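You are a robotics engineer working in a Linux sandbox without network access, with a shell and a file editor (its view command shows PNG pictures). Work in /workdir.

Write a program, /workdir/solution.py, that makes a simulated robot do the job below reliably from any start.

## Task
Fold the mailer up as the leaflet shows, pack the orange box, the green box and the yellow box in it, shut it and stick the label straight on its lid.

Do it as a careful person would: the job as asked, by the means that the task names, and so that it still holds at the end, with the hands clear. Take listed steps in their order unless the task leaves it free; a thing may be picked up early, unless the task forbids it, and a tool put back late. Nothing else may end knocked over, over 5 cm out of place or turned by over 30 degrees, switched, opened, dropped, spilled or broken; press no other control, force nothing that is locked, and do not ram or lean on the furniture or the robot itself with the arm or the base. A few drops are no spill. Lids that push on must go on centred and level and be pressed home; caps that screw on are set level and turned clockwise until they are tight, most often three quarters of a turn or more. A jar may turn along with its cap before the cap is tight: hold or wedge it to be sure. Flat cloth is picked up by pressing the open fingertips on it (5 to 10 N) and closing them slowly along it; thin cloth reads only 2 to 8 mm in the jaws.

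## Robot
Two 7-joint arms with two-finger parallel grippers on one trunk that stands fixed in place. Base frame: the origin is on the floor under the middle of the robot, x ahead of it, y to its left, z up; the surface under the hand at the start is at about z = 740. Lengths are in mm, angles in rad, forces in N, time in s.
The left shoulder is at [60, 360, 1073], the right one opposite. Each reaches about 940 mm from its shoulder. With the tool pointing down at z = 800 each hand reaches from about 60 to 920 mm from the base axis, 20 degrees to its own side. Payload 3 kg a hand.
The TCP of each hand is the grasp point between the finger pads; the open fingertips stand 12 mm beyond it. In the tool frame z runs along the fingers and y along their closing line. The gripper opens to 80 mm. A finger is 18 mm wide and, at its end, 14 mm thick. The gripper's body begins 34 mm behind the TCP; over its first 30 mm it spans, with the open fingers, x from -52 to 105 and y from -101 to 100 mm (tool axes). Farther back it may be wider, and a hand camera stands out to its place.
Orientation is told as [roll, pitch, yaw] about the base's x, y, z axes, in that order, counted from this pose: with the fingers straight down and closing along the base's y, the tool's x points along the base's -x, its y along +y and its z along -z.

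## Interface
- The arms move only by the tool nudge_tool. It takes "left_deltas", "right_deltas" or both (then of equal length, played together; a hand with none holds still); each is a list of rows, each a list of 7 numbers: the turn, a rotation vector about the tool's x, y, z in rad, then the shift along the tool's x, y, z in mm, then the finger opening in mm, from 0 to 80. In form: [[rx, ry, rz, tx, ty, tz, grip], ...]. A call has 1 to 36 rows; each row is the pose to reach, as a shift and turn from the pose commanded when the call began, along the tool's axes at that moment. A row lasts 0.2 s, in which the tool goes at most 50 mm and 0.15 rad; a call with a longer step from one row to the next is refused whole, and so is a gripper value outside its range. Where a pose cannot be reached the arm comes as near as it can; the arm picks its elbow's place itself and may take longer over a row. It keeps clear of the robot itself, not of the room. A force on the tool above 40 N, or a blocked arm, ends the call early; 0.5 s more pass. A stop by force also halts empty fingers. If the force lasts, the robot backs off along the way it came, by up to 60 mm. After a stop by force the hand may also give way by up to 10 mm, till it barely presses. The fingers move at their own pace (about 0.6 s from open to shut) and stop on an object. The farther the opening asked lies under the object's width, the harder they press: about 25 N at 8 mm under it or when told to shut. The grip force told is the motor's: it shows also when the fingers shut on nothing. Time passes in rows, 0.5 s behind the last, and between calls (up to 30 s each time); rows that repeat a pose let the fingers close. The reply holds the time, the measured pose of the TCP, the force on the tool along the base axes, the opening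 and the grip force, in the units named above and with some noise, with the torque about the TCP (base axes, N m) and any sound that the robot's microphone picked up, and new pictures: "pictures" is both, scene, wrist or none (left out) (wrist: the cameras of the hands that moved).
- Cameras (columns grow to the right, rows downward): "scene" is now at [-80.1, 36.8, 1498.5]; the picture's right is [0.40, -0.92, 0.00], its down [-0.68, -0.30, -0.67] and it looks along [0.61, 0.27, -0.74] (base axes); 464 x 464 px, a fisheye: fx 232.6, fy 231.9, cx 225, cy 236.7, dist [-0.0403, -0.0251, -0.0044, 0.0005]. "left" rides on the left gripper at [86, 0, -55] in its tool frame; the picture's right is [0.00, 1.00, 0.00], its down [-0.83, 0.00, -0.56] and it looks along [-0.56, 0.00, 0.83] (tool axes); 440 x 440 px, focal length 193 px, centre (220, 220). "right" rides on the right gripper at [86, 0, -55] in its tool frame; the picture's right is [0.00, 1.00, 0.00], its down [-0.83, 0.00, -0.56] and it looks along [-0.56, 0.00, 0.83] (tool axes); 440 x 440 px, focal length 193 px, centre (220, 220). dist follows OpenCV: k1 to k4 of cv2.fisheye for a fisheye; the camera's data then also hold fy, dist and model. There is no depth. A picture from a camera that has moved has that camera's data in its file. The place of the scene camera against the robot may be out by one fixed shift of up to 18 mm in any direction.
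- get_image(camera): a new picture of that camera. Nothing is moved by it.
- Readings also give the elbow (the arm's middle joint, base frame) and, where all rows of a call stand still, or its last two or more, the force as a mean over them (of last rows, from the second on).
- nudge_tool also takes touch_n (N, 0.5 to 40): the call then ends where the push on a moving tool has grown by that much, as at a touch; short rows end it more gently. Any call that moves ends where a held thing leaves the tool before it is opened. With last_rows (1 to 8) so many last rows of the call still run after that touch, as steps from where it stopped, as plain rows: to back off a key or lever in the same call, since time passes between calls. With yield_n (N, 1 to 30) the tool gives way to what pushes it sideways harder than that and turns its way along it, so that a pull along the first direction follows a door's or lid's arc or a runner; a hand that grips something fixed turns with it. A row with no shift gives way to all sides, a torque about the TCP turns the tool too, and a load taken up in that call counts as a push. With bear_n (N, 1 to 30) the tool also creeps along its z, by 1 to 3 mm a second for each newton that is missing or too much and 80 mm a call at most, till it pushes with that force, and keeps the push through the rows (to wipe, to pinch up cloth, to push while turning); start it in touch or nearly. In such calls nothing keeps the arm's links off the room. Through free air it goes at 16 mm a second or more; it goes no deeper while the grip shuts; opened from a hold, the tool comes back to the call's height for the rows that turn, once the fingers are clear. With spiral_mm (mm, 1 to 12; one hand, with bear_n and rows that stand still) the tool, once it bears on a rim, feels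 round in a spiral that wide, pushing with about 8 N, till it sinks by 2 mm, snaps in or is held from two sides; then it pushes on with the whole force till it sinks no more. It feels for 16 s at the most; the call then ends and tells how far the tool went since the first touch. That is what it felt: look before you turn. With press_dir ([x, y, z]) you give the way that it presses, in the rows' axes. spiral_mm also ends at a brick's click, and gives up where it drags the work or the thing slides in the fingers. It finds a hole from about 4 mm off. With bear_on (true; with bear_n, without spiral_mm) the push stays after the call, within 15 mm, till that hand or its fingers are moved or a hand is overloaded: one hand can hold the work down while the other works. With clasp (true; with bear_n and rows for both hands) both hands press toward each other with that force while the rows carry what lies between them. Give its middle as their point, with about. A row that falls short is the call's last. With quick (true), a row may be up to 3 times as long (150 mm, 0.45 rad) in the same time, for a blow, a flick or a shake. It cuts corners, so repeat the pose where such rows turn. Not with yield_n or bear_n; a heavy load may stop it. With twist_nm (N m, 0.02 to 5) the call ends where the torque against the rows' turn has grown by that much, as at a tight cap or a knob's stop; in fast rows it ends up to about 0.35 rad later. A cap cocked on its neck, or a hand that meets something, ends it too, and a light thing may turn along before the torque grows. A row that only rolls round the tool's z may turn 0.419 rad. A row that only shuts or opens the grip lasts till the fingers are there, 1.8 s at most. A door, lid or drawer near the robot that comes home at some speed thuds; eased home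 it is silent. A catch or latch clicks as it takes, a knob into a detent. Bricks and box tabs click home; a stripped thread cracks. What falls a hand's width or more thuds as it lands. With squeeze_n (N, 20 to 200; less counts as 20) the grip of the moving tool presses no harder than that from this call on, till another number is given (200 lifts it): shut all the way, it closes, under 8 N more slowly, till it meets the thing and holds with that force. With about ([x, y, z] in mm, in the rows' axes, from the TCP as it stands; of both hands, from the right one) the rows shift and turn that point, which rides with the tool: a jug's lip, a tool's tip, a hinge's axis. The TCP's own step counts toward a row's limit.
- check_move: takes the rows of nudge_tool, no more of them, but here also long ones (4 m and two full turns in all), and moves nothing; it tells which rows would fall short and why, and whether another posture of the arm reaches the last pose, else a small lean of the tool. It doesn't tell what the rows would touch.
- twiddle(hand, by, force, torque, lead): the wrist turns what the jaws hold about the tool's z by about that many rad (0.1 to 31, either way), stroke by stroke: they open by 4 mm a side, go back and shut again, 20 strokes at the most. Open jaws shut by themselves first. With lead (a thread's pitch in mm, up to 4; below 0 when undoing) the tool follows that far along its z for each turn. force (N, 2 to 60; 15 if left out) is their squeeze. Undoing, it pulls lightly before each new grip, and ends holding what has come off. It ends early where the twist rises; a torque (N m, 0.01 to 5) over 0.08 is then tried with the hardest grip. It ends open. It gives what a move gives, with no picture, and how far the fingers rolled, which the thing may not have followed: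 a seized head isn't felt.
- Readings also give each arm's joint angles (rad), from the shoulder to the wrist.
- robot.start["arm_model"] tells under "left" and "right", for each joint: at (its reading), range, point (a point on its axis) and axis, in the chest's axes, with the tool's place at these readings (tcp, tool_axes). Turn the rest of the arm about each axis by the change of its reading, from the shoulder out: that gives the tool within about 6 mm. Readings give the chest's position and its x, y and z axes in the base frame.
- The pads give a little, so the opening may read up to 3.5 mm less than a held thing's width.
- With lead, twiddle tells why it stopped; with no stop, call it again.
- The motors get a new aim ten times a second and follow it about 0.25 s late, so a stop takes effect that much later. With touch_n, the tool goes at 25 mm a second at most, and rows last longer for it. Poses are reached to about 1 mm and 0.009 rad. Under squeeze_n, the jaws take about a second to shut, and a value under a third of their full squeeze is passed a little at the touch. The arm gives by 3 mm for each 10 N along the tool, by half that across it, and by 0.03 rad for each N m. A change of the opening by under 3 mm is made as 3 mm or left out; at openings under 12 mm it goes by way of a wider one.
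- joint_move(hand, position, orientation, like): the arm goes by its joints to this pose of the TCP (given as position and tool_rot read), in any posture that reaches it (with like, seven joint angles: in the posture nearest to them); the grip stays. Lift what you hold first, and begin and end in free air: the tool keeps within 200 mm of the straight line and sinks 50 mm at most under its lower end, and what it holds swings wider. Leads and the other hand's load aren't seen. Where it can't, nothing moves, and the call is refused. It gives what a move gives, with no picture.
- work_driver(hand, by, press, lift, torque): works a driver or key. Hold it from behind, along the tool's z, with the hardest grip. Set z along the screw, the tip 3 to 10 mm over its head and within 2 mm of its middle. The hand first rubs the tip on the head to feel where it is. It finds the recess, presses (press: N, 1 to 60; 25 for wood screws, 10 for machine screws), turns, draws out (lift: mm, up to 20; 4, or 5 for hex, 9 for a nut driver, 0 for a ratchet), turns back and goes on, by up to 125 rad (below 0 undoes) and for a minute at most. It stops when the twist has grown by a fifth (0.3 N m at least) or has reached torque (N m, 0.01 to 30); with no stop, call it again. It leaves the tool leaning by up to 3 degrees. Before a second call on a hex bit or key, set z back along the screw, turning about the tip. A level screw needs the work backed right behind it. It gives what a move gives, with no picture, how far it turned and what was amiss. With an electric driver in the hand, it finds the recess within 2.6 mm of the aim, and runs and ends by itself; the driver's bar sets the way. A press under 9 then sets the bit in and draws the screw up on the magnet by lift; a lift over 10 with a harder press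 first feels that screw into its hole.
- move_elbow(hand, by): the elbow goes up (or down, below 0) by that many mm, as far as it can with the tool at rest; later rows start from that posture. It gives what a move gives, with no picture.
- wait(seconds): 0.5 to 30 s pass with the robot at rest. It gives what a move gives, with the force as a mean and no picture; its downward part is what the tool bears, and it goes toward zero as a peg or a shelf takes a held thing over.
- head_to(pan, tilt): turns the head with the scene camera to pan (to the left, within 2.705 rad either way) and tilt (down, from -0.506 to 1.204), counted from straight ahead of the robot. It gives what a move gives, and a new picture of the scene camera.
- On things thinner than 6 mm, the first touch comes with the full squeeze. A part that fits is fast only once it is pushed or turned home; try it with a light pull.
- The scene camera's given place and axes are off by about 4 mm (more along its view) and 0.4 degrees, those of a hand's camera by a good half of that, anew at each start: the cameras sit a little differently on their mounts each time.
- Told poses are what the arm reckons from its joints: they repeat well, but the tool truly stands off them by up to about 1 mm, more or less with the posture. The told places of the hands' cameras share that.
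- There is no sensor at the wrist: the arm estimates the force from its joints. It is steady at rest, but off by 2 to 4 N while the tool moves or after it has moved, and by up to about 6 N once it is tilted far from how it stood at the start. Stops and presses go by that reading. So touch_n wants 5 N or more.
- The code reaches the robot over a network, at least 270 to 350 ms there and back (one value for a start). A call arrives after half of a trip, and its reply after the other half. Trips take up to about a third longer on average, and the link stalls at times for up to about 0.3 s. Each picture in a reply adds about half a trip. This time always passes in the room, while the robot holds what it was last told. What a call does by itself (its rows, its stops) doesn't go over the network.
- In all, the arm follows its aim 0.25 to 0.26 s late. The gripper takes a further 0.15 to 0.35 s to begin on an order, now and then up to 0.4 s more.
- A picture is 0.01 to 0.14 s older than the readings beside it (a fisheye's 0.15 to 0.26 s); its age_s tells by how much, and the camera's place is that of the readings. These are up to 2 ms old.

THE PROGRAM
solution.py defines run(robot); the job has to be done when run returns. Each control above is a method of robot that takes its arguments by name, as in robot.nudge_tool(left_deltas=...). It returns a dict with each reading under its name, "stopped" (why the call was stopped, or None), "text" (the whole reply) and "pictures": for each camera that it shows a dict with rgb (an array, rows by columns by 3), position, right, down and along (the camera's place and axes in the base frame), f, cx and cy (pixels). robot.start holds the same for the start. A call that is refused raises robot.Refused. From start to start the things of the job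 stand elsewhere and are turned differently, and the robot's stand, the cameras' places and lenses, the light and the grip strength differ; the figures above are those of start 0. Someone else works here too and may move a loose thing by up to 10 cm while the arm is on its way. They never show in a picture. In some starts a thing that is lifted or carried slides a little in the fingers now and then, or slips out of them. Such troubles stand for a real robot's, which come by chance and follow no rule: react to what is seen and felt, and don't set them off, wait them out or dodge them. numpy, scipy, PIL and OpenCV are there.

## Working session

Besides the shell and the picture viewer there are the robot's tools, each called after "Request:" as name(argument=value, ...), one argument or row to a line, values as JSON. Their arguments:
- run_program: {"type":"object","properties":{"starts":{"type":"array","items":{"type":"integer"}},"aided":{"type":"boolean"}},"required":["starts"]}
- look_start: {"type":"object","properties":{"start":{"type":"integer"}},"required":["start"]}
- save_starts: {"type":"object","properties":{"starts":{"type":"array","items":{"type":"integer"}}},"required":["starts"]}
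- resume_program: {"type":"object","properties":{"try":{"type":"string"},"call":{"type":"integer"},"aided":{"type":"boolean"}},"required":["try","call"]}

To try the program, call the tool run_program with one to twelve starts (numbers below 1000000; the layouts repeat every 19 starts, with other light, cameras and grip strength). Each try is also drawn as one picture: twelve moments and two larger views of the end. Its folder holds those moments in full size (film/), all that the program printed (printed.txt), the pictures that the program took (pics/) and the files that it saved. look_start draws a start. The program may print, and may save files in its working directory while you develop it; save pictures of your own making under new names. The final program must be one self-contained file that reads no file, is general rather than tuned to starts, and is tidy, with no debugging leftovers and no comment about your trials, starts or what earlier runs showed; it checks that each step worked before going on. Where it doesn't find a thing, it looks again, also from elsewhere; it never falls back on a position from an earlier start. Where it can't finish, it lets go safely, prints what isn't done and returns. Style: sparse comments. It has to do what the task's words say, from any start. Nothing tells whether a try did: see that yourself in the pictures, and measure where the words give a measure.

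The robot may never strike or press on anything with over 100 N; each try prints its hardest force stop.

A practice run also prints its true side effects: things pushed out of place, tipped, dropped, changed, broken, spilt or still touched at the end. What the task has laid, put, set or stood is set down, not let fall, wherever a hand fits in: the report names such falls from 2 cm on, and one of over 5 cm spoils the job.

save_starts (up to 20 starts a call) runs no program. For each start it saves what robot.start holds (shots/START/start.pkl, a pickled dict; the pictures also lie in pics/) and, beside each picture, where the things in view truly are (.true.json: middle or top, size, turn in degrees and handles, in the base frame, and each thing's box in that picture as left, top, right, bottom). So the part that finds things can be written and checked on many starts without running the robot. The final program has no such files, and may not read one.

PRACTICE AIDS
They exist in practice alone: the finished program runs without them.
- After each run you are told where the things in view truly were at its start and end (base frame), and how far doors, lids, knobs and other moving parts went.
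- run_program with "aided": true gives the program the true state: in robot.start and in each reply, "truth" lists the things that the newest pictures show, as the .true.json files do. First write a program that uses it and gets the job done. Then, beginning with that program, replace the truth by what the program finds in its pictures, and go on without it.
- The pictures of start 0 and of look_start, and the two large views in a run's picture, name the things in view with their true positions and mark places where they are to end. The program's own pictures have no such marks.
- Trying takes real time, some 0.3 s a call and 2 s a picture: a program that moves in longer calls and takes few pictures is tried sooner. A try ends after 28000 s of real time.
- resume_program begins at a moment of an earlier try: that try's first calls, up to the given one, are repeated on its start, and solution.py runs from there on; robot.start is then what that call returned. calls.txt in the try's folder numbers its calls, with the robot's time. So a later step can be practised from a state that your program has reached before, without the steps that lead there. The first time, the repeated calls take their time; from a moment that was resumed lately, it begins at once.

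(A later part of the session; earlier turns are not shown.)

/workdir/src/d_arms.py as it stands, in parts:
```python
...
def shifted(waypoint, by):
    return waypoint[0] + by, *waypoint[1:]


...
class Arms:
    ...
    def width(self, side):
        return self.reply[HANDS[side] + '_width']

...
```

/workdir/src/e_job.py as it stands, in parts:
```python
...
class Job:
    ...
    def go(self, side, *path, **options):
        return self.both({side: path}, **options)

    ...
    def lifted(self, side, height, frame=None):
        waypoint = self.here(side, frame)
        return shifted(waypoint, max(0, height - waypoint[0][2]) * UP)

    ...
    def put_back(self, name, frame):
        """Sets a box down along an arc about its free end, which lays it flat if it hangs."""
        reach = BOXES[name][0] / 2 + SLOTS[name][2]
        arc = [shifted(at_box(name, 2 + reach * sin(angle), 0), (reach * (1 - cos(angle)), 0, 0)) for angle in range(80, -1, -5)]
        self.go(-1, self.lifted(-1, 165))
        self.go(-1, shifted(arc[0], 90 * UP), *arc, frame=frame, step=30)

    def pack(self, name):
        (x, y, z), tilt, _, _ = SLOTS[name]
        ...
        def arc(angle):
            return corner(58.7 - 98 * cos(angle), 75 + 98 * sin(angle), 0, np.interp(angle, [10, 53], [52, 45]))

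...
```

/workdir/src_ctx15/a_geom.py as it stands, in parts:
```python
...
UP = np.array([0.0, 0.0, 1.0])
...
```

```bash
cd /workdir && sed -n 1,34p runs/124_start105/log.txt | cut -c1-200; echo; sed -n '/== 12/,/== 13/p' runs/124_start107/log.txt | cut -c1-170 | grep -v "BOX\|SEEN"
```

```text
== 0 find the things call 0
1 t=2 survey:822  
2 t=6 overview:801  l[15] e=-0.2,0.3,0.3 w=80.1 r[15] e=0.2,-0.1,0.0 w=80.1 
   NOT SEEN span None true (550.0,70.0,35.0)
   SEEN (549.2,70.3,35.7) true (550.0,70.0,35.0) tilt 0 ov=0.95 cpu 0.5
3 t=12 overview:801  l[15] e=-0.0,0.0,-0.1 w=80.1 r[15] e=-0.1,0.3,0.5 w=80.1 
4 t=16 overview:801  l[10] e=0.3,-0.6,0.1 w=80.1 r[10] e=-0.0,0.0,0.0 w=80.1 
   table (402.9,0.0,0.0) board (653.2,-244.8,90.6) label (668.9,474.0,0.0) ('scene', array([13.5,  5.3,  4.6, -0.2,  0.3,  0.2, -0. ])) ('right', array([ 0.5,  1.5,  2.8,  0.2, -0.1, -0.2,  0.3])) ('l
== 1 lay the blank square call 4
   ROOM front now 11 best (502.9,130.0,0.0) 40
5 t=27 square_up:925  l[26] e=-0.1,1.3,-1.5 w=0.0 r[26] e=0.7,0.1,0.0 w=0.0 
   SEEN (550.8,69.5,35.5) true (550.0,70.0,35.0) tilt 0 ov=0.96 cpu 0.3
6 t=29 square_up:925  l[3] e=-0.3,-0.5,0.1 w=0.0 r[3] e=-0.8,-0.3,0.1 w=0.0 
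   SEEN (550.1,69.8,35.4) true (550.0,70.0,35.0) tilt 0 ov=0.97 cpu 0.3
7 t=31 skim:770  l[2] e=0.2,0.8,0.5 w=0.0 r[2] e=0.1,0.1,-0.2 w=0.0 
8 t=33 skim:771  l[5] e=-0.2,-0.1,-0.5 w=0.0 r[5] e=0.1,0.1,0.4 w=0.0 
9 t=36 square_up:934  l[6] e=0.2,-0.3,-0.2 w=0.0 r[6] e=0.6,-0.3,0.7 w=0.0 
10 t=39 square_up:936  l[21] e=-28.0,-16.9,0.1 w=2.1 r[21] e=28.9,-23.1,1.0 w=0.0 STOP stopped in row 15 (left hand): the force on the tool passed its limit at 40 N (the reading
11 t=41 square_up:936  l[9] e=-18.4,-13.1,-0.1 w=0.0 r[9] e=22.3,-17.8,0.8 w=0.0 STOP stopped in row 4 (left hand): the force on the tool passed its limit at 40 N (the readings
   WITHDRAW stopped in row 4 (left hand): the force on the tool passed i attempt:1408 <lambda>:1447 square_up:936 move:570
12 t=44 withdraw:785  r[13] e=-1.2,-0.5,-0.7 w=0.0 
13 t=48 withdraw:785  l[13] e=-0.5,0.1,-0.6 w=0.0 
14 t=51 overview:801  l[9] e=-0.6,-0.2,-0.5 w=79.8 r[9] e=1.0,-0.4,0.2 w=80.1 
   NOT SEEN span None true (513.0,118.0,7.0)
   SEEN (514.4,118.7,6.5) true (513.0,118.0,7.0) tilt 0 ov=0.96 cpu 0.8
   ROOM front now 49 best (502.9,130.0,0.0) 40
15 t=55 square_up:925  l[6] e=0.3,-0.4,0.4 w=0.0 r[6] e=-0.4,-1.1,-0.4 w=0.0 
   SEEN (514.5,118.0,6.6) true (513.0,118.0,7.0) tilt 0 ov=0.96 cpu 0.3
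16 t=57 square_up:925  l[3] e=-0.3,0.4,-0.2 w=0.0 r[3] e=-0.1,0.7,-0.1 w=0.0 
   SEEN (514.2,117.5,6.6) true (513.0,118.0,7.0) tilt 0 ov=0.97 cpu 0.5
17 t=60 skim:770  l[2] e=0.6,-0.3,0.1 w=0.0 r[2] e=0.2,0.2,-0.2 w=0.0 
18 t=62 skim:771  l[5] e=-0.3,0.3,-0.4 w=0.0 r[5] e=-0.3,-0.0,0.5 w=0.0 
19 t=64 square_up:934  l[6] e=-0.5,0.5,0.1 w=0.0 r[6] e=-0.6,-0.6,0.3 w=0.0 
20 t=66 square_up:936  l[7] e=-0.7,0.6,-0.1 w=0.0 r[7] e=-0.2,-0.4,0.5 w=0.0 

== 12 pack the green box call 217
   ROOM pack now 12 best (486.6,-125.0,0.0) 22
218 t=761 pick:1217  l[4] e=0.1,0.5,-0.8 w=79.7 
219 t=763 box_view:1199  r[5] e=0.1,0.5,1.0 w=79.7 
220 t=765 box_view:1199  r[5] e=0.5,-0.4,-0.8 w=57.6 
221 t=767 box_view:1199  r[3] e=-0.4,-0.4,0.5 w=57.6 
222 t=771 pick:1227  r[13] e=-0.3,0.4,0.1 w=41.3 g=22 
223 t=773 pack:1249  r[4] e=0.3,0.3,-3.0 w=30.4 STOP stopped in row 4 (right hand): the held thing left the tool; the commanded pose is now the
224 t=774 put_back:1237  r[1] e=-0.3,0.1,-0.3 w=0.0 
225 t=779 put_back:1238  r[21] e=0.1,0.1,8.8 w=0.0 rF=-7,5,23 
   WITHDRAW stopped in row 4 (right hand): the held thing left the tool; attempt:1408 <lambda>:1442 pack:1249 go:723 both:720 move:570
226 t=783 withdraw:785  r[13] e=-0.6,-1.0,-8.8 w=0.0 
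227 t=785 overview:801  l[8] e=-0.5,-0.3,-0.4 w=79.7 r[8] e=0.5,0.3,0.1 w=80.0 
   PACKED green False (array([  68., -360.,   16.]), 106.0, 0)
   ROOM pack now 12 best (486.6,-120.0,0.0) 22
228 t=789 pick:1217  l[4] e=0.5,0.3,0.2 w=79.7 
229 t=791 box_view:1199  r[7] e=0.8,-0.2,-0.1 w=80.0 
230 t=793 box_view:1199  r[5] e=-0.8,0.5,-0.9 w=57.9 
231 t=795 box_view:1199  r[3] e=0.8,0.3,0.9 w=57.9 
232 t=800 pick:1227  r[13] e=-0.4,-0.5,-0.1 w=41.3 g=22 
233 t=801 pack:1249  r[4] e=-0.2,-0.5,-4.9 w=0.0 STOP stopped in row 4 (right hand): the held thing left the tool; the commanded pose is now the
   WITHDRAW stopped in row 4 (right hand): the held thing left the tool; attempt:1408 <lambda>:1442 pack:1249 go:723 both:720 move:570
234 t=805 withdraw:785  r[13] e=-0.3,0.1,0.4 w=0.0 
235 t=807 overview:801  l[7] e=-0.5,-0.7,-0.2 w=79.7 r[7] e=-0.3,-0.1,-0.1 w=80.0 
   PACKED green False (array([  72., -372.,   16.]), 108.0, 0)
   ROOM pack now 12 best (486.6,-125.0,0.0) 22
236 t=811 pick:1217  l[4] e=0.6,0.8,0.2 w=79.7 
237 t=813 box_view:1199  r[7] e=0.2,-0.1,0.0 w=80.0 
238 t=815 box_view:1199  r[5] e=0.7,1.3,-0.4 w=57.9 
239 t=817 box_view:1199  r[3] e=-0.4,-0.6,0.5 w=57.9 
240 t=820 box_view:1199  r[3] e=0.3,0.4,-0.4 w=57.9 
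241 t=821 box_view:1199  r[3] e=-1.1,-1.1,0.5 w=57.9 
242 t=826 pick:1227  r[13] e=0.3,0.1,-0.2 w=41.3 g=22 
243 t=828 pack:1249  r[4] e=1.5,0.9,-0.2 w=41.3 g=22 
244 t=833 pack:1250  r[16] e=1.7,0.9,-0.1 w=41.3 g=22 
   SWING green False
245 t=836 pack:1253  r[10] e=1.8,-0.2,-0.9 w=41.3 g=22 
246 t=838 pack:1254  r[7] e=1.2,-0.1,1.1 w=41.3 g=22 rF=-2,-1,5 
247 t=843 pack:1259  r[15] e=-0.6,-0.3,-0.5 w=49.3 
248 t=847 overview:801  l[16] e=0.2,0.7,-0.1 w=79.7 r[16] e=0.2,0.8,0.0 w=80.0 
   PACKED green True (array([ 2., 48., 11.]), 4.0, 0)
== 13 pack the yellow box call 248
```

```bash
cd /workdir && python3 - <<'E'
s=open('src/e_job.py').read()
s=s.replace("""        self.go(-1, self.lifted(-1, 165))
        self.go(-1, shifted(arc[0], 90 * UP), *arc, frame=frame, step=30)
""","""        self.go(-1, self.lifted(-1, 165))
        if self.arms.width(-1) > 20:
            self.go(-1, shifted(arc[0], 90 * UP), *arc, frame=frame, step=30)
""")
open('src/e_job.py','w').write(s)
E
cat src/a_geom.py src/b_pics.py
```

```text
"""Fold a mailer, pack three boxes in it, shut it and stick the label on its lid.

Lengths are in mm and angles in degrees. The mailer's own frame has its origin on the
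table under the middle of the floor panel, x toward the lid and y to the left.
A side is 1 for left and -1 for right.
"""
import cv2
import numpy as np
from scipy.spatial.transform import Rotation

TABLE = 740.0
UP = np.array([0.0, 0.0, 1.0])
HANDS = {1: 'left', -1: 'right'}
DOWN = np.diag([-1.0, 1.0, -1.0])


class Trouble(Exception):
    """A step did not go as it should."""


def sin(angle):
    return np.sin(np.radians(angle))


def cos(angle):
    return np.cos(np.radians(angle))


def heading(angle):
    return np.array([cos(angle), sin(angle), 0.0])


def turn(axis, angle):
    x, y, z = axis
    cross = np.array([[0, -z, y], [z, 0, -x], [-y, x, 0]])
    return np.eye(3) + sin(angle) * cross + (1 - cos(angle)) * cross @ cross


def place(points, pose):
    """Points of a thing's own frame in the base frame."""
    return np.asarray(points, float) @ turn(UP, pose['yaw']).T + [pose['x'], pose['y'], pose['z']]


def local(points, pose):
    return (np.asarray(points, float) - [pose['x'], pose['y'], pose['z']]) @ turn(UP, pose['yaw'])


def block(xs, ys, zs):
    return np.array([(x, y, z) for x in xs for y in ys for z in zs], float)


def patch(x0, x1, y0, y1, z=0.0, gap=10):
    """A level rectangle as evenly spread points."""
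    xs, ys = (np.linspace(a, b, int((b - a) / gap) + 2) for a, b in ((x0, x1), (y0, y1)))
    return block(xs, ys, [z])


def ring(half_x, half_y, z=0.0, gap=10):
    points = patch(-half_x, half_x, -half_y, half_y, z, gap)
    return points[np.isclose(abs(points[:, :2]), [half_x, half_y]).any(1)]


# ---- The mailer ----

def mirrored(half):
    return half + [(x, -y) for x, y in half[::-1]]


def die_cut():
    """Each panel of the flat blank: its parent, a point and the axis of its crease, and its outline."""
    ear = [(63.5, 95), (132.3, 95), (130.3, 126), (117, 151.7), (66, 151.7), (63.5, 148)]
    wing = [(137, 87.5), (142, 105), (154, 123), (170, 138), (187, 150), (225, 150), (247, 87.5)]
    panels = {
        'floor': (None, None, None, mirrored([(-61.5, 98.5), (61.5, 98.5)])),
        'front': ('floor', (-61.5, 0), (0, 1), mirrored([(-134.5, 95), (-61.5, 95)])),
        'back': ('floor', (61.5, 0), (0, -1), mirrored([(61.5, 95), (134.5, 95)])),
        'lid': ('back', (134.5, 0), (0, -1), mirrored([(134.5, 87.5), (254, 87.5)])),
        'tuck': ('lid', (254, 0), (0, -1), mirrored([(254, 81.5), (302, 81.5), (315, 76), (320, 64)]))}
    for side in HANDS:
        for name, parent, outline in (
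                ('front ear', 'front', [(-x, y) for x, y in ear]),
                ('back ear', 'back', ear),
                ('wing', 'lid', wing),
                ('outer', 'floor', [(-62.3, 98.5), (62.3, 98.5), (62.3, 171.4), (-62.3, 171.4)]),
                ('top', ('outer', side), [(-58.5, 171.4), (58.5, 171.4), (58.5, 178.2), (-58.5, 178.2)]),
                ('inner', ('top', side), [(-58.3, 178.2), (58.3, 178.2), (55, 248), (-55, 248)])):
            outline = [(x, side * y) for x, y in outline]
            panels[name, side] = (parent, (0, outline[0][1]), (side, 0), outline)
    return panels


PANELS = die_cut()
SLABS = {name: np.array([(x, y, z) for z in (0, 3) for x, y in panel[3]]) for name, panel in PANELS.items()}


def mailer_bodies(state):
    """The corners of each panel, for a state that holds the pose and the angle of each crease."""
    frames = {'floor': (turn(UP, state['yaw']), place((0, 0, 0), state))}
    for name, (parent, point, axis, _) in PANELS.items():
        if parent:
            axes, origin = frames[parent]
            hinge, fold = np.array([*point, 1.5]), turn((*axis, 0), state[name])
            frames[name] = axes @ fold, origin + axes @ (hinge - fold @ hinge)
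    return [SLABS[name] @ axes.T + origin for name, (axes, origin) in frames.items()]


def surface(bodies, gap=12):
    """Points spread over slabs."""
    points = []
    for body in bodies:
        face = body[len(body) // 2:]
        for a, b in zip(face, np.roll(face, 1, 0)):
            for rim in np.linspace(a, b, int(np.linalg.norm(a - b) / gap) + 1, endpoint=False):
                points += [rim, (rim + face.mean(0)) / 2]
    return np.array(points)


# ---- Pictures ----

# Ranges of hue and strength in the plane of log(red / green) and log(blue / green).
COLOURS = {'brown': (-80, -30, 0.17, 1.2), 'blue': (105, 160, 0.25, 9), 'orange': (-60, -15, 0.7, 9),
           'yellow': (-100, -70, 0.6, 9), 'green': (-180, -125, 0.4, 9)}


class Camera:
    """What is learnt about a camera: its white, and how far it sits off its told place."""

    def __init__(self, name, picture):
        self.name = name
        rgb = cv2.blur(picture['rgb'], (3, 3)).reshape(-1, 3) + 1.0
        rgb = rgb[(rgb[:, 1] > 80) & (rgb.max(1) < 252)]
        counts, edges, _ = np.histogram2d(*np.log(rgb[:, ::2] / rgb[:, 1:2]).T, 60, [(-0.3, 0.3)] * 2)
        peak = np.unravel_index(cv2.GaussianBlur(counts, (0, 0), 1.5).argmax(), counts.shape)
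        red, blue = np.exp(edges[list(peak)] + 0.005)
        self.white, self.grey = np.float32([red, 1, blue]), np.float32(np.median(rgb[:, 1]))
        self.fix = np.zeros(7)  # shift, turn, and by how many pixels things look too fat


class View:
    def __init__(self, camera, picture, opening=None):
        self.camera, self.picture = camera, picture
        self.centre = np.array(picture['position'], float)
        self.axes = np.array([picture[key] for key in ('right', 'down', 'along')], float)
        self.rgb = (picture['rgb'] / camera.white).astype(np.float32) + 1
        smooth = cv2.GaussianBlur(self.rgb, (0, 0), 0.7)
        red, blue = np.log(smooth[..., ::2] / smooth[..., 1:2]).transpose(2, 0, 1)
        self.hue, self.strength = np.degrees(np.arctan2(blue, red)), np.hypot(red, blue) * (smooth.max(2) > 25)
        self.maps = {name: self.tinted(*limits) for name, limits in COLOURS.items()}
        self.maps['warm'] = np.clip((self.rgb[..., 0] - self.rgb[..., 2]) / (self.rgb[..., 0] + 10), -0.05, 0.4) / 0.35
        self.maps['light'] = np.log(self.rgb.mean(2) / camera.grey)
        self.maps['dark'] = np.float32((self.maps['light'] < -0.6) & (self.strength < 0.35))
        self.clear = np.ones(self.hue.shape, np.float32)
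        if opening is not None:
            self.hide_hand(opening)

    def tinted(self, first, last, weakest, strongest):
        return np.float32((self.hue > first) & (self.hue < last) & (self.strength > weakest) & (self.strength < strongest))

    def hide_hand(self, opening):
        axes = np.array([(0, 1, 0), (-0.828, 0, -0.561), (-0.561, 0, 0.828)])
        parts = [block((-19, 19), (-150, 150), (-31, -32))]
        for inner in (opening / 2 - 2, -opening / 2 + 2):
            outer = inner + np.sign(inner or 1) * np.array([19, 32])
            parts.append(np.vstack([block((-11, 11), (inner, outer[0]), [14]), block((-12, 12), (inner, outer[1]), [-32])]))
        for part in parts:
            seen = (part - (86, 0, -55)) @ axes.T
            paint(self.clear, seen[:, :2] / seen[:, 2:] * self.picture['f'] + (self.picture['cx'], self.picture['cy']), 0)
        self.clear[-50:] = 0

    def project(self, points):
        picture, fix = self.picture, self.camera.fix
        seen = (points - self.centre) @ self.axes.T - fix[:3]
        x, y, z = np.moveaxis(seen - np.cross(np.radians(fix[3:6]), seen), -1, 0)
        if picture.get('model') == 'fisheye':
            radius = np.hypot(x, y) + 1e-9
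            angle = np.arctan2(radius, z)
            scale = angle * np.polyval([*picture['dist'][::-1], 1], angle ** 2) / radius
        else:
            scale = 1 / np.maximum(z, 10)
        return np.stack([picture['cx'] + picture['f'] * x * scale,
                         picture['cy'] + picture.get('fy', picture['f']) * y * scale], -1)

    def cover(self, bodies):
        """The mask of convex bodies."""
        mask = np.zeros(self.clear.shape, np.float32)
        for pixels in np.split(self.project(np.vstack(bodies)), np.cumsum([len(b) for b in bodies[:-1]], dtype=int)):
            paint(mask, pixels, 1)
        return mask


def paint(image, pixels, value):
    hull = cv2.convexHull(np.int32(np.round((pixels - 0.5) * 16)))
    cv2.fillConvexPoly(image, hull, value, shift=4)


def sample(image, pixels):
    grid = np.float32(pixels - 0.5).reshape(len(pixels), -1, 2)
    return cv2.remap(image, grid, None, cv2.INTER_LINEAR).reshape(pixels.shape[:-1])


def from_above(views, key, grid):
    """The mean of one map over the views, at a grid of points."""
    total, count = 0, 0
    for view in views:
        pixels = view.project(grid)
        clear = sample(view.clear, pixels)
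        total, count = total + clear * sample(view.maps[key], pixels), count + clear
    return np.float32(total / np.maximum(count, 0.9))


def match(views, pattern, centre, span, yaws, cell):
    """Where a pattern of (map, weight, points) fits best on the table: the pose and its score."""
    reach = int(max(np.hypot(*points[:, :2].T).max() for _, _, points in pattern) / cell) + 2
    xs, ys = (middle + cell * np.arange(-(half // cell) - reach, half // cell + reach + 1)
              for middle, half in zip(centre, span))
    layers = []
    for key, weight, points in pattern:
        for z in np.unique(points[:, 2]):
            seen = from_above(views, key, np.stack(np.meshgrid(xs, ys, TABLE + z, indexing='ij'), -1)[:, :, 0])
            layers.append((seen, weight / len(points), points[points[:, 2] == z]))
    best = None, -np.inf
    for yaw in yaws:
        scores = 0
        for seen, weight, points in layers:
            kernel = np.zeros((2 * reach + 1,) * 2, np.float32)
            np.add.at(kernel, tuple(np.round(points @ turn(UP, -yaw) / cell + reach).astype(int).T[:2]), weight)
            scores = scores + cv2.matchTemplate(seen, kernel, cv2.TM_CCORR)
        i, j = np.unravel_index(scores.argmax(), scores.shape)
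        if scores[i, j] > best[1]:
            best = dict(x=xs[i + reach], y=ys[j + reach], z=TABLE, yaw=float(yaw)), scores[i, j]
    return best


def contour(view, bodies):
    """Points along the silhouette, as mixes of the bodies' corners, and their outward normals."""
    pixels = view.project(np.vstack(bodies))
    mixes, normals, first = [], [], 0
    for body in bodies:
        hull = first + cv2.convexHull(np.float32(pixels[first:first + len(body)]), returnPoints=False).ravel()
        first += len(body)
        for i, j in zip(hull, np.roll(hull, -1)):
            along = pixels[j] - pixels[i]
            length = np.linalg.norm(along)
            count = min(int(length / 3), 100)
            for share in (np.arange(count) + 0.5) / max(count, 1):
                mix = np.zeros(len(pixels))
                mix[i], mix[j] = 1 - share, share
                mixes.append(mix)
                normals.append((along[1] / length, -along[0] / length))
    return np.reshape(mixes, (-1, len(pixels))), np.reshape(normals, (-1, 2))


def edges(view, key, bodies, reach):
    """Where one map falls off near the silhouette: the mixes, the normals and the pixels found."""
    mixes, normals = contour(view, bodies)
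    if not len(mixes):
        return mixes, normals, normals
    pixels = view.project(mixes @ np.vstack(bodies))
    steps = np.arange(-reach - 1.5, reach + 1.6, 0.5)
    probes = pixels[:, None] + steps[:, None] * normals[:, None]
    profile = sample(cv2.GaussianBlur(view.maps[key], (0, 0), 0.8), probes)
    fall = profile[:, :-4] - profile[:, 4:]
    peak = (fall * (1 - 0.3 * (steps[2:-2] / reach) ** 2))[:, 1:-1].argmax(1) + 1
    before, top, after = (fall[np.arange(len(fall)), peak + i] for i in (-1, 0, 1))
    offset = steps[peak + 2] + 0.25 * np.clip((before - after) / np.minimum(before + after - 2 * top, -1e-6), -2, 2)
    good = (top > 0.3) & (sample(view.clear, probes).min(1) > 0.99)
    good &= sample(view.cover(bodies), probes[:, steps > 1.9]).max(1) < 0.5
    return mixes[good], normals[good], (pixels + offset[:, None] * normals)[good]


def fit(views, key, shape, state, doubts, reaches=(8, 5, 3, 2, 2), calibrate=False):
    """Fits the silhouette of shape(state) to the views; doubts gives the free values and their spreads."""
    cameras = list({view.camera: None for view in views}) if calibrate else []
    names, state = list(doubts), dict(state)
    values = np.concatenate([[state[name] for name in names]] + [camera.fix for camera in cameras])
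    prior, spread = values.copy(), list(doubts.values())
    for camera in cameras:
        spread += [10, 10, 10, 0.4, 0.4, 0.4, 0.5] if camera.name == 'scene' else [2, 2, 2.5, 0.25, 0.25, 0.25, 0.5]
    spread = np.array(spread, float)

    def adopt(values):
        state.update(zip(names, values))
        for camera, fix in zip(cameras, np.reshape(values[len(names):], (-1, 7))):
            camera.fix = fix.copy()
        return shape(state)

    def misses(values):
        corners = np.vstack(adopt(values))
        return np.concatenate([((view.project(mixes @ corners) - found) * normals).sum(1) + view.camera.fix[6]
                               for view, (mixes, normals, found) in zip(views, seen)])

    for reach in reaches:
        seen = [edges(view, key, adopt(values), reach) for view in views]
        miss = misses(values)
        slopes = np.array([(misses(values + step) - miss) * 100 for step in np.diag(spread / 100)]).T
        move = np.zeros(len(values))
        for _ in range(4):
            weights = 0.5 / (1 + ((miss + slopes @ move) / (0.3 * reach)) ** 2) ** 2
            weighted = slopes.T * weights
            move = -np.linalg.solve(weighted @ slopes + np.eye(len(values)), weighted @ miss + (values - prior) / spread)
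        values = values + move * spread
    adopt(values)
    return state


def overlap(views, key, bodies, excused=None):
    """How well the bodies and the colour near them cover each other, from 0 to 1; in one place any colour will do."""
    both = either = 0
    for view in views:
        mask = view.cover(bodies)
        colour = view.maps[key] * cv2.dilate(mask, np.ones((25, 25), np.uint8))
        if excused is not None:
            colour = np.maximum(colour, mask * view.cover([excused]))
        both, either = both + (mask * colour * view.clear).sum(), either + (np.maximum(mask, colour) * view.clear).sum()
    return both / max(either, 1)
```

```bash
cd /workdir && cat src/c_find.py
```

```text
# ---- Finding things ----

BOXES = {'orange': (78, 46), 'green': (64, 42), 'yellow': (56, 36)}
BOARD = block((-65, 65), (-140, 140), (0, 8))
LABEL = block((-57, 57), (-38, 38), [0])


def best_angle(views, state, crease):
    """The angle of one crease that explains the brown best; the present one unless another is clearly better."""
    weights = [(2 * view.maps['brown'] - 1) * view.clear for view in views]

    def score(angle):
        bodies = mailer_bodies({**state, crease: angle})
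        return sum((view.cover(bodies) * weight).sum() for view, weight in zip(views, weights))

    other = max(range(-30, 125, 6), key=lambda angle: score(angle) - 0.5 * abs(angle - state[crease]))
    return float(other) if score(other) > score(state[crease]) + 60 else state[crease]


def find_mailer(views, state, moved=(), span=None):
    """The mailer near a guess, with the creases that may have moved; with a span it is sought that far off."""
    state = dict(state)
    if span:
        points = local(surface(mailer_bodies(state)), state) * (0.96, 0.96, 1)
        points[:, 2] = np.round(points[:, 2] / 25) * 25
        yaws = state['yaw'] + np.arange(-60, 61, 5)
        state.update(match(views, [('brown', 1, points)], (state['x'], state['y']), span, yaws, 8)[0])
    doubts = {'x': 20, 'y': 20, 'yaw': 5}
    doubts.update({name: 8 if name in moved else 2 for name in PANELS if name in moved or state.get(name)})
    state = fit(views, 'warm', mailer_bodies, state, doubts, (12, 8, 5))
    for _ in range(3):
        before = dict(state)
        for crease in moved:
            state[crease] = best_angle(views, state, crease)
        settled = state == before
        state = fit(views, 'warm', mailer_bodies, state, doubts, (5, 3, 2, 2))
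        if settled:
            break
    # Boxes and label are not brown.
    contents = block((-58, 58), (-45, 45), [77]) if state['lid'] > 60 else block((-58, 58), (-90, 90), (3, 20))
    return state if overlap(views, 'brown', mailer_bodies(state), place(contents, state)) > 0.9 else None


def find_table(views, mailer):
    """A frame on the table's near edge, at y = 0."""
    xs, ys = np.arange(mailer['x'] - 350, mailer['x'], 1.0), np.arange(-400.0, 401, 8)
    grid = block(xs, ys, [TABLE]).reshape(len(xs), len(ys), 3)
    # The head sees roughly where the top begins; only the hands see its edge without the face below it.
    top = from_above([view for view in views if view.camera.name == 'scene'], 'light', grid + (10, 0, 0)) > -0.35
    rise = 0
    for view in views:
        if view.camera.name != 'scene':
            pixels = view.project(grid)
            light, clear = sample(view.maps['light'], pixels), sample(view.clear * (1 - view.maps['brown']), pixels)
            rise = rise + np.clip(light[6:] - light[:-6], 0, 0.3) * (clear[6:] * clear[:-6] > 0.99) * top[6:]
    best = None, 0.05 * len(ys)
    for yaw in np.arange(-8, 8.1, 0.5):
        votes = sum(np.roll(column, round(y * sin(yaw))) for column, y in zip(rise.T, ys))
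        votes = np.convolve(votes, np.ones(5) / 5, 'same')
        if votes.max() > best[1]:
            best = dict(x=xs[votes.argmax() + 3], y=0.0, z=TABLE, yaw=yaw), votes.max()
    return best[0]


def seek(views, pattern, table, yaws, cell):
    """Matches a pattern anywhere on the table."""
    return match(views, pattern, (table['x'] + 260, 0), (230, 640), yaws, cell)


def find_board(views, table):
    pose, score = seek(views, [('blue', 1, ring(52, 128, 8)), ('blue', -1, ring(80, 155, 8))], table, range(0, 180, 6), 8)
    if score > 0.3:
        return fit(views, 'blue', lambda state: [place(BOARD, state)], pose, dict(x=10, y=10, yaw=4))


def find_feeder(views, table):
    """The label's frame on the feeder, x away from its free end."""
    body = np.vstack([patch(-25, 78, y, y + 6, 72) for y in (-53, 47)] + [patch(66, 78, -45, 45, 72)])
    pattern = [('dark', 1, body), ('dark', 0.5, patch(-20, 70, -45, 45, 20)), ('dark', -1, patch(-20, 48, -28, 28, 75)),
               ('dark', -0.3, ring(100, 100, 75))]
    pose, score = seek(views, pattern, table, range(-60, 61, 6), 6)
    if score > 0.5:
        return dict(pose, z=TABLE + 75.5)


def label_map(view):
    view.maps['label'] = 2.5 * np.clip(cv2.morphologyEx(view.maps['light'], cv2.MORPH_CLOSE, np.ones((9, 9))), -0.3, 0.5)


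def find_label(views, guess):
    for view in views:
        label_map(view)
    pose = fit(views, 'label', lambda state: [place(LABEL, state)], guess, dict(x=15, y=15, yaw=8), (14, 10, 6, 3, 2, 2))
    seen = sum(len(edges(view, 'label', [place(LABEL, pose)], 1.5)[0]) for view in views)
    if seen > 0.5 * sum(len(contour(view, [place(LABEL, pose)])[0]) for view in views):
        return pose


def box_body(name, pose):
    length, width = BOXES[name]
    return place(block((-length / 2, length / 2), (-width / 2, width / 2), (0, 16)), pose)


def vivid(view, name):
    """A box's colour where it is too bright to be card in shadow."""
    return view.maps[name] * (view.rgb.max(2) > 0.4 * view.camera.grey)


def find_box(view, name, guess, board, span=(140, 140)):
    """A box in a close view, within a span of a guess."""
    length, width = BOXES[name]
    first, last = COLOURS[name][:2]
    tint = view.tinted(first - 8, last + 8, 0.2, 9)
    near = view.cover([place(block((-span[0], span[0]), (-span[1], span[1]), (0, 24)), guess)]) * view.clear
    count, parts = cv2.connectedComponents(np.uint8(cv2.dilate(tint * near, np.ones((3, 3)))))
    sizes = np.bincount(parts.ravel(), (vivid(view, name) * near).ravel(), count)
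    pattern = [('box', 1, patch(-length / 2, length / 2, -width / 2, width / 2, 16, 3))]
    for part in np.argsort(-sizes)[:min(3, (sizes > 40).sum())]:
        view.maps['box'] = np.zeros_like(tint)
        paint(view.maps['box'], np.argwhere((parts == part) & (tint > 0))[:, ::-1] + 0.5, 1)
        pose = match([view], pattern, (guess['x'], guess['y']), [max(span)] * 2, range(0, 180, 6), 3)[0]
        if (abs(local((pose['x'], pose['y'], 0), board)[:2]) < (65, 140)).all():
            pose['z'] += 8
        pose = fit([view], 'box', lambda state: [box_body(name, state)], pose, dict(x=10, y=10, yaw=10), (10, 8, 5, 3, 2))
        if overlap([view], 'box', [box_body(name, pose)]) > 0.55:
            return pose


def packed(views, name, mailer):
    inside = place(block((-58, 58), (-90, 90), (3, 20)), mailer)
    return sum((vivid(view, name) * view.cover([inside]) * view.clear).sum() for view in views) > 20
```

```bash
cd /workdir && python3 build.py
```

```text
(no output)
```

Request:
run_program(
  starts=[112,113,114,115,116,117,118,119,120,121,122,123],
  aided=true,
)

```text
start 112: the program ran to its end; ended at 1112 s after 320 calls; force stops 0; side effects: none; picture: runs/125_start112/film.png
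truly, at the start (base frame, mm): mailer middle [444.0, 102.0, 741.0], turned -114.0 degrees; orange box middle [624.0, -317.0, 756.0], turned 86.0 degrees; mailer inside top [448.0, 100.0, 743.0], turned -114.0 degrees; green box middle [540.0, -308.0, 756.0], turned 79.0 degrees; yellow box middle [457.0, -298.0, 756.0], turned 85.0 degrees; label middle [558.0, 428.0, 815.0], turned -85.0 degrees; mailer left outer wall middle [499.0, 225.0, 741.0], turned to 0.0 degrees (shut 90.0, open 0.0); mailer left wall top middle [515.0, 262.0, 741.0], turned to 0.0 degrees (shut 90.0, open 0.0); mailer left back ear middle [582.0, 175.0, 741.0], turned to 0.0 degrees (shut 90.0, open 0.0); mailer left inner wall middle [531.0, 298.0, 741.0], turned to 0.0 degrees (shut 90.0, open 0.0); mailer left front ear middle [405.0, 253.0, 741.0], turned to -0.0 degrees (shut 90.0, open 0.0); mailer back wall middle [534.0, 62.0, 741.0], turned to -0.0 degrees (shut 90.0, open 0.0); mailer front wall middle [355.0, 141.0, 741.0], turned to 0.0 degrees (shut 90.0, open 0.0); mailer left lid wing middle [668.0, 128.0, 741.0], turned to 0.0 degrees (shut 90.0, open 0.0); service kit board middle [539.0, -308.0, 744.0], turned 83.0 degrees; label feeder middle [584.0, 431.0, 777.0], turned -85.0 degrees
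truly, at the end (base frame, mm): label middle [422.0, 62.0, 814.0], turned -91.0 degrees; label feeder middle [584.0, 431.0, 777.0], turned -85.0 degrees; service kit board middle [539.0, -308.0, 744.0], turned 83.0 degrees; mailer left wall top middle [421.0, 159.0, 814.0], turned to 90.8 degrees (shut 90.0, open 0.0); mailer right wall top middle [420.0, -32.0, 815.0], turned to 79.0 degrees (shut 90.0, open 0.0); mailer left outer wall middle [421.0, 162.0, 778.0], turned to 89.6 degrees (shut 90.0, open 0.0); mailer right outer wall middle [420.0, -35.0, 778.0], turned to 89.7 degrees (shut 90.0, open 0.0); mailer left lid wing middle [422.0, 151.0, 785.0], turned to 90.1 degrees (shut 90.0, open 0.0); mailer right inner wall middle [420.0, -28.0, 780.0], turned to 100.3 degrees (shut 90.0, open 0.0); mailer lid middle [421.0, 64.0, 812.0], turned to 91.5 degrees (shut 90.0, open 0.0); mailer back wall middle [481.0, 63.0, 778.0], turned to 90.7 degrees (shut 90.0, open 0.0); mailer front wall middle [358.0, 64.0, 778.0], turned to 89.4 degrees (shut 90.0, open 0.0)
truly, parts that move: mailer left outer wall turns from 90 (shut) to 0 (open) degrees: 0 at the start, -1 to 90.4 on the way, 89.6 at the end; mailer left wall top turns from 90 (shut) to 0 (open) degrees: 0 at the start, -0.9 to 92.7 on the way, 90.8 at the end; mailer left back ear turns from 90 (shut) to 0 (open) degrees: 0 at the start, -19.2 to 148.5 on the way, 89.6 at the end; mailer left inner wall turns from 90 (shut) to 0 (open) degrees: 0 at the start, 0 to 125.2 on the way, 88.6 at the end; mailer left front ear turns from 90 (shut) to 0 (open) degrees: -0 at the start, -49.5 to 148.4 on the way, 89.6 at the end; mailer back wall turns from 90 (shut) to 0 (open) degrees: -0 at the start,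 -0 to 144.5 on the way, 90.7 at the end; mailer front wall turns from 90 (shut) to 0 (open) degrees: 0 at the start, 0 to 152.5 on the way, 89.4 at the end; mailer left lid wing turns from 90 (shut) to 0 (open) degrees: 0 at the start, -0.7 to 155.1 on the way, 90.1 at the end
done

start 113: the program ran to its end; ended at 1083 s after 310 calls; force stops 1, the hardest at 40 N; side effects: none; picture: runs/125_start113/film.png
truly, at the start (base frame, mm): mailer middle [458.0, -22.0, 741.0], turned -111.0 degrees; orange box middle [477.0, -478.0, 756.0], turned -51.0 degrees; mailer inside top [462.0, -24.0, 743.0], turned -111.0 degrees; green box middle [544.0, -428.0, 756.0], turned -58.0 degrees; yellow box middle [612.0, -379.0, 756.0], turned -52.0 degrees; label middle [531.0, 312.0, 815.0], turned -85.0 degrees; service kit board middle [545.0, -428.0, 744.0], turned -54.0 degrees; mailer back wall middle [550.0, -57.0, 741.0], turned to -0.0 degrees (shut 90.0, open 0.0); mailer left back ear middle [592.0, 58.0, 741.0], turned to 0.0 degrees (shut 90.0, open 0.0); mailer left outer wall middle [506.0, 104.0, 741.0], turned to 0.0 degrees (shut 90.0, open 0.0); mailer left wall top middle [520.0, 141.0, 741.0], turned to 0.0 degrees (shut 90.0, open 0.0); mailer front wall middle [367.0, 13.0, 741.0], turned to 0.0 degrees (shut 90.0, open 0.0); mailer lid middle [640.0, -91.0, 741.0], turned to -0.0 degrees (shut 90.0, open 0.0); mailer left front ear middle [412.0, 127.0, 741.0], turned to -0.0 degrees (shut 90.0, open 0.0); mailer left lid wing middle [681.0, 16.0, 741.0], turned to 0.0 degrees (shut 90.0, open 0.0); mailer left inner wall middle [534.0, 178.0, 741.0], turned to 0.0 degrees (shut 90.0, open 0.0)
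truly, at the end (base frame, mm): label middle [459.0, -105.0, 814.0], turned -89.0 degrees; mailer left wall top middle [460.0, -9.0, 814.0], turned to 91.3 degrees (shut 90.0, open 0.0); mailer left lid wing middle [461.0, -18.0, 785.0], turned to 90.2 degrees (shut 90.0, open 0.0); mailer left outer wall middle [460.0, -6.0, 778.0], turned to 89.6 degrees (shut 90.0, open 0.0); mailer left inner wall middle [460.0, -13.0, 778.0], turned to 88.2 degrees (shut 90.0, open 0.0); mailer lid middle [462.0, -104.0, 812.0], turned to 91.5 degrees (shut 90.0, open 0.0); service kit board middle [545.0, -428.0, 744.0], turned -54.0 degrees; mailer back wall middle [522.0, -103.0, 778.0], turned to 90.7 degrees (shut 90.0, open 0.0); mailer front wall middle [399.0, -105.0, 778.0], turned to 89.5 degrees (shut 90.0, open 0.0); label feeder middle [556.0, 315.0, 777.0], turned -85.0 degrees; mailer right wall top middle [463.0, -200.0, 815.0], turned to 81.3 degrees (shut 90.0, open 0.0); mailer right outer wall middle [463.0, -203.0, 778.0], turned to 89.7 degrees (shut 90.0, open 0.0); mailer right inner wall middle [463.0, -196.0, 780.0], turned to 98.1 degrees (shut 90.0, open 0.0)
truly, parts that move: mailer back wall turns from 90 (shut) to 0 (open) degrees: -0 at the start, -0 to 144.4 on the way, 90.7 at the end; mailer left back ear turns from 90 (shut) to 0 (open) degrees: 0 at the start, -19.1 to 149.6 on the way, 89.6 at the end; mailer left outer wall turns from 90 (shut) to 0 (open) degrees: 0 at the start, -0.1 to 90.5 on the way, 89.6 at the end; mailer left wall top turns from 90 (shut) to 0 (open) degrees: 0 at the start, -0.9 to 94.2 on the way, 91.3 at the end; mailer front wall turns from 90 (shut) to 0 (open) degrees: 0 at the start, 0 to 153 on the way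, 89.5 at the end; mailer lid turns from 90 (shut) to 0 (open) degrees: -0 at the start, -3.7 to 91.5 on the way, 91.5 at the end; mailer left front ear turns from 90 (shut) to 0 (open) degrees: -0 at the start, -46.6 to 147.6 on the way, 89.6 at the end; mailer left lid wing turns from 90 (shut) to 0 (open) degrees: 0 at the start, -1.5 to 158 on the way, 90.2 at the end
done

start 114: the program ran to its end; ended at 1048 s after 303 calls; force stops 1, the hardest at 40 N; side effects: none; picture: runs/125_start114/film.png
truly, at the start (base frame, mm): mailer middle [523.0, 65.0, 741.0], turned -95.0 degrees; orange box middle [585.0, -273.0, 756.0], turned -84.0 degrees; mailer inside top [527.0, 64.0, 743.0], turned -95.0 degrees; green box middle [668.0, -268.0, 756.0], turned -91.0 degrees; yellow box middle [752.0, -263.0, 756.0], turned -85.0 degrees; label middle [661.0, 444.0, 815.0], turned -91.0 degrees; label feeder middle [687.0, 444.0, 777.0], turned -91.0 degrees; mailer left inner wall middle [540.0, 278.0, 741.0], turned to 0.0 degrees (shut 90.0, open 0.0); mailer left wall top middle [537.0, 239.0, 741.0], turned to 0.0 degrees (shut 90.0, open 0.0); mailer left back ear middle [629.0, 179.0, 741.0], turned to 0.0 degrees (shut 90.0, open 0.0); mailer left outer wall middle [534.0, 199.0, 741.0], turned to 0.0 degrees (shut 90.0, open 0.0); mailer left lid wing middle [726.0, 163.0, 741.0], turned to 0.0 degrees (shut 90.0, open 0.0); mailer right inner wall middle [506.0, -149.0, 741.0], turned to 0.0 degrees (shut 90.0, open 0.0); mailer right wall top middle [509.0, -110.0, 741.0], turned to 0.0 degrees (shut 90.0, open 0.0); mailer left front ear middle [437.0, 195.0, 741.0], turned to -0.0 degrees (shut 90.0, open 0.0); mailer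 right outer wall middle [512.0, -70.0, 741.0], turned to 0.0 degrees (shut 90.0, open 0.0)
truly, at the end (base frame, mm): label middle [490.0, 55.0, 815.0], turned -89.0 degrees; mailer right wall top middle [497.0, -39.0, 815.0], turned to 79.1 degrees (shut 90.0, open 0.0); mailer right lid wing middle [498.0, -31.0, 785.0], turned to 90.2 degrees (shut 90.0, open 0.0); mailer right outer wall middle [497.0, -42.0, 778.0], turned to 89.7 degrees (shut 90.0, open 0.0); mailer right inner wall middle [497.0, -35.0, 780.0], turned to 100.3 degrees (shut 90.0, open 0.0); mailer lid middle [495.0, 56.0, 812.0], turned to 91.5 degrees (shut 90.0, open 0.0); label feeder middle [687.0, 444.0, 777.0], turned -91.0 degrees; mailer back wall middle [555.0, 58.0, 778.0], turned to 90.7 degrees (shut 90.0, open 0.0); mailer front wall middle [433.0, 55.0, 778.0], turned to 89.7 degrees (shut 90.0, open 0.0); service kit board middle [669.0, -268.0, 744.0], turned -87.0 degrees; mailer left wall top middle [492.0, 151.0, 815.0], turned to 84.5 degrees (shut 90.0, open 0.0); mailer left outer wall middle [492.0, 155.0, 778.0], turned to 89.7 degrees (shut 90.0, open 0.0); mailer left lid wing middle [494.0, 143.0, 785.0], turned to 90.2 degrees (shut 90.0, open 0.0); mailer left inner wall middle [492.0, 148.0, 779.0], turned to 94.9 degrees (shut 90.0, open 0.0)
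truly, parts that move: mailer left inner wall turns from 90 (shut) to 0 (open) degrees: 0 at the start, 0 to 134.1 on the way, 94.9 at the end; mailer left wall top turns from 90 (shut) to 0 (open) degrees: 0 at the start, -1 to 87.8 on the way, 84.5 at the end; mailer left back ear turns from 90 (shut) to 0 (open) degrees: 0 at the start, -19.4 to 145.6 on the way, 89.6 at the end; mailer left outer wall turns from 90 (shut) to 0 (open) degrees: 0 at the start, -0.2 to 90.5 on the way, 89.7 at the end; mailer left lid wing turns from 90 (shut) to 0 (open) degrees: 0 at the start, -1.5 to 155.2 on the way, 90.2 at the end; mailer right inner wall turns from 90 (shut) to 0 (open) degrees: 0 at the start, 0 to 133.9 on the way, 100.3 at the end; mailer right wall top turns from 90 (shut) to 0 (open) degrees: 0 at the start, -0.9 to 80.2 on the way, 79.1 at the end; mailer left front ear turns from 90 (shut) to 0 (open) degrees: -0 at the start, -47.5 to 146 on the way, 89.5 at the end
done

start 115: the program ran to its end; ended at 1041 s after 297 calls; force stops 1, the hardest at 40 N; side effects: none; picture: runs/125_start115/film.png
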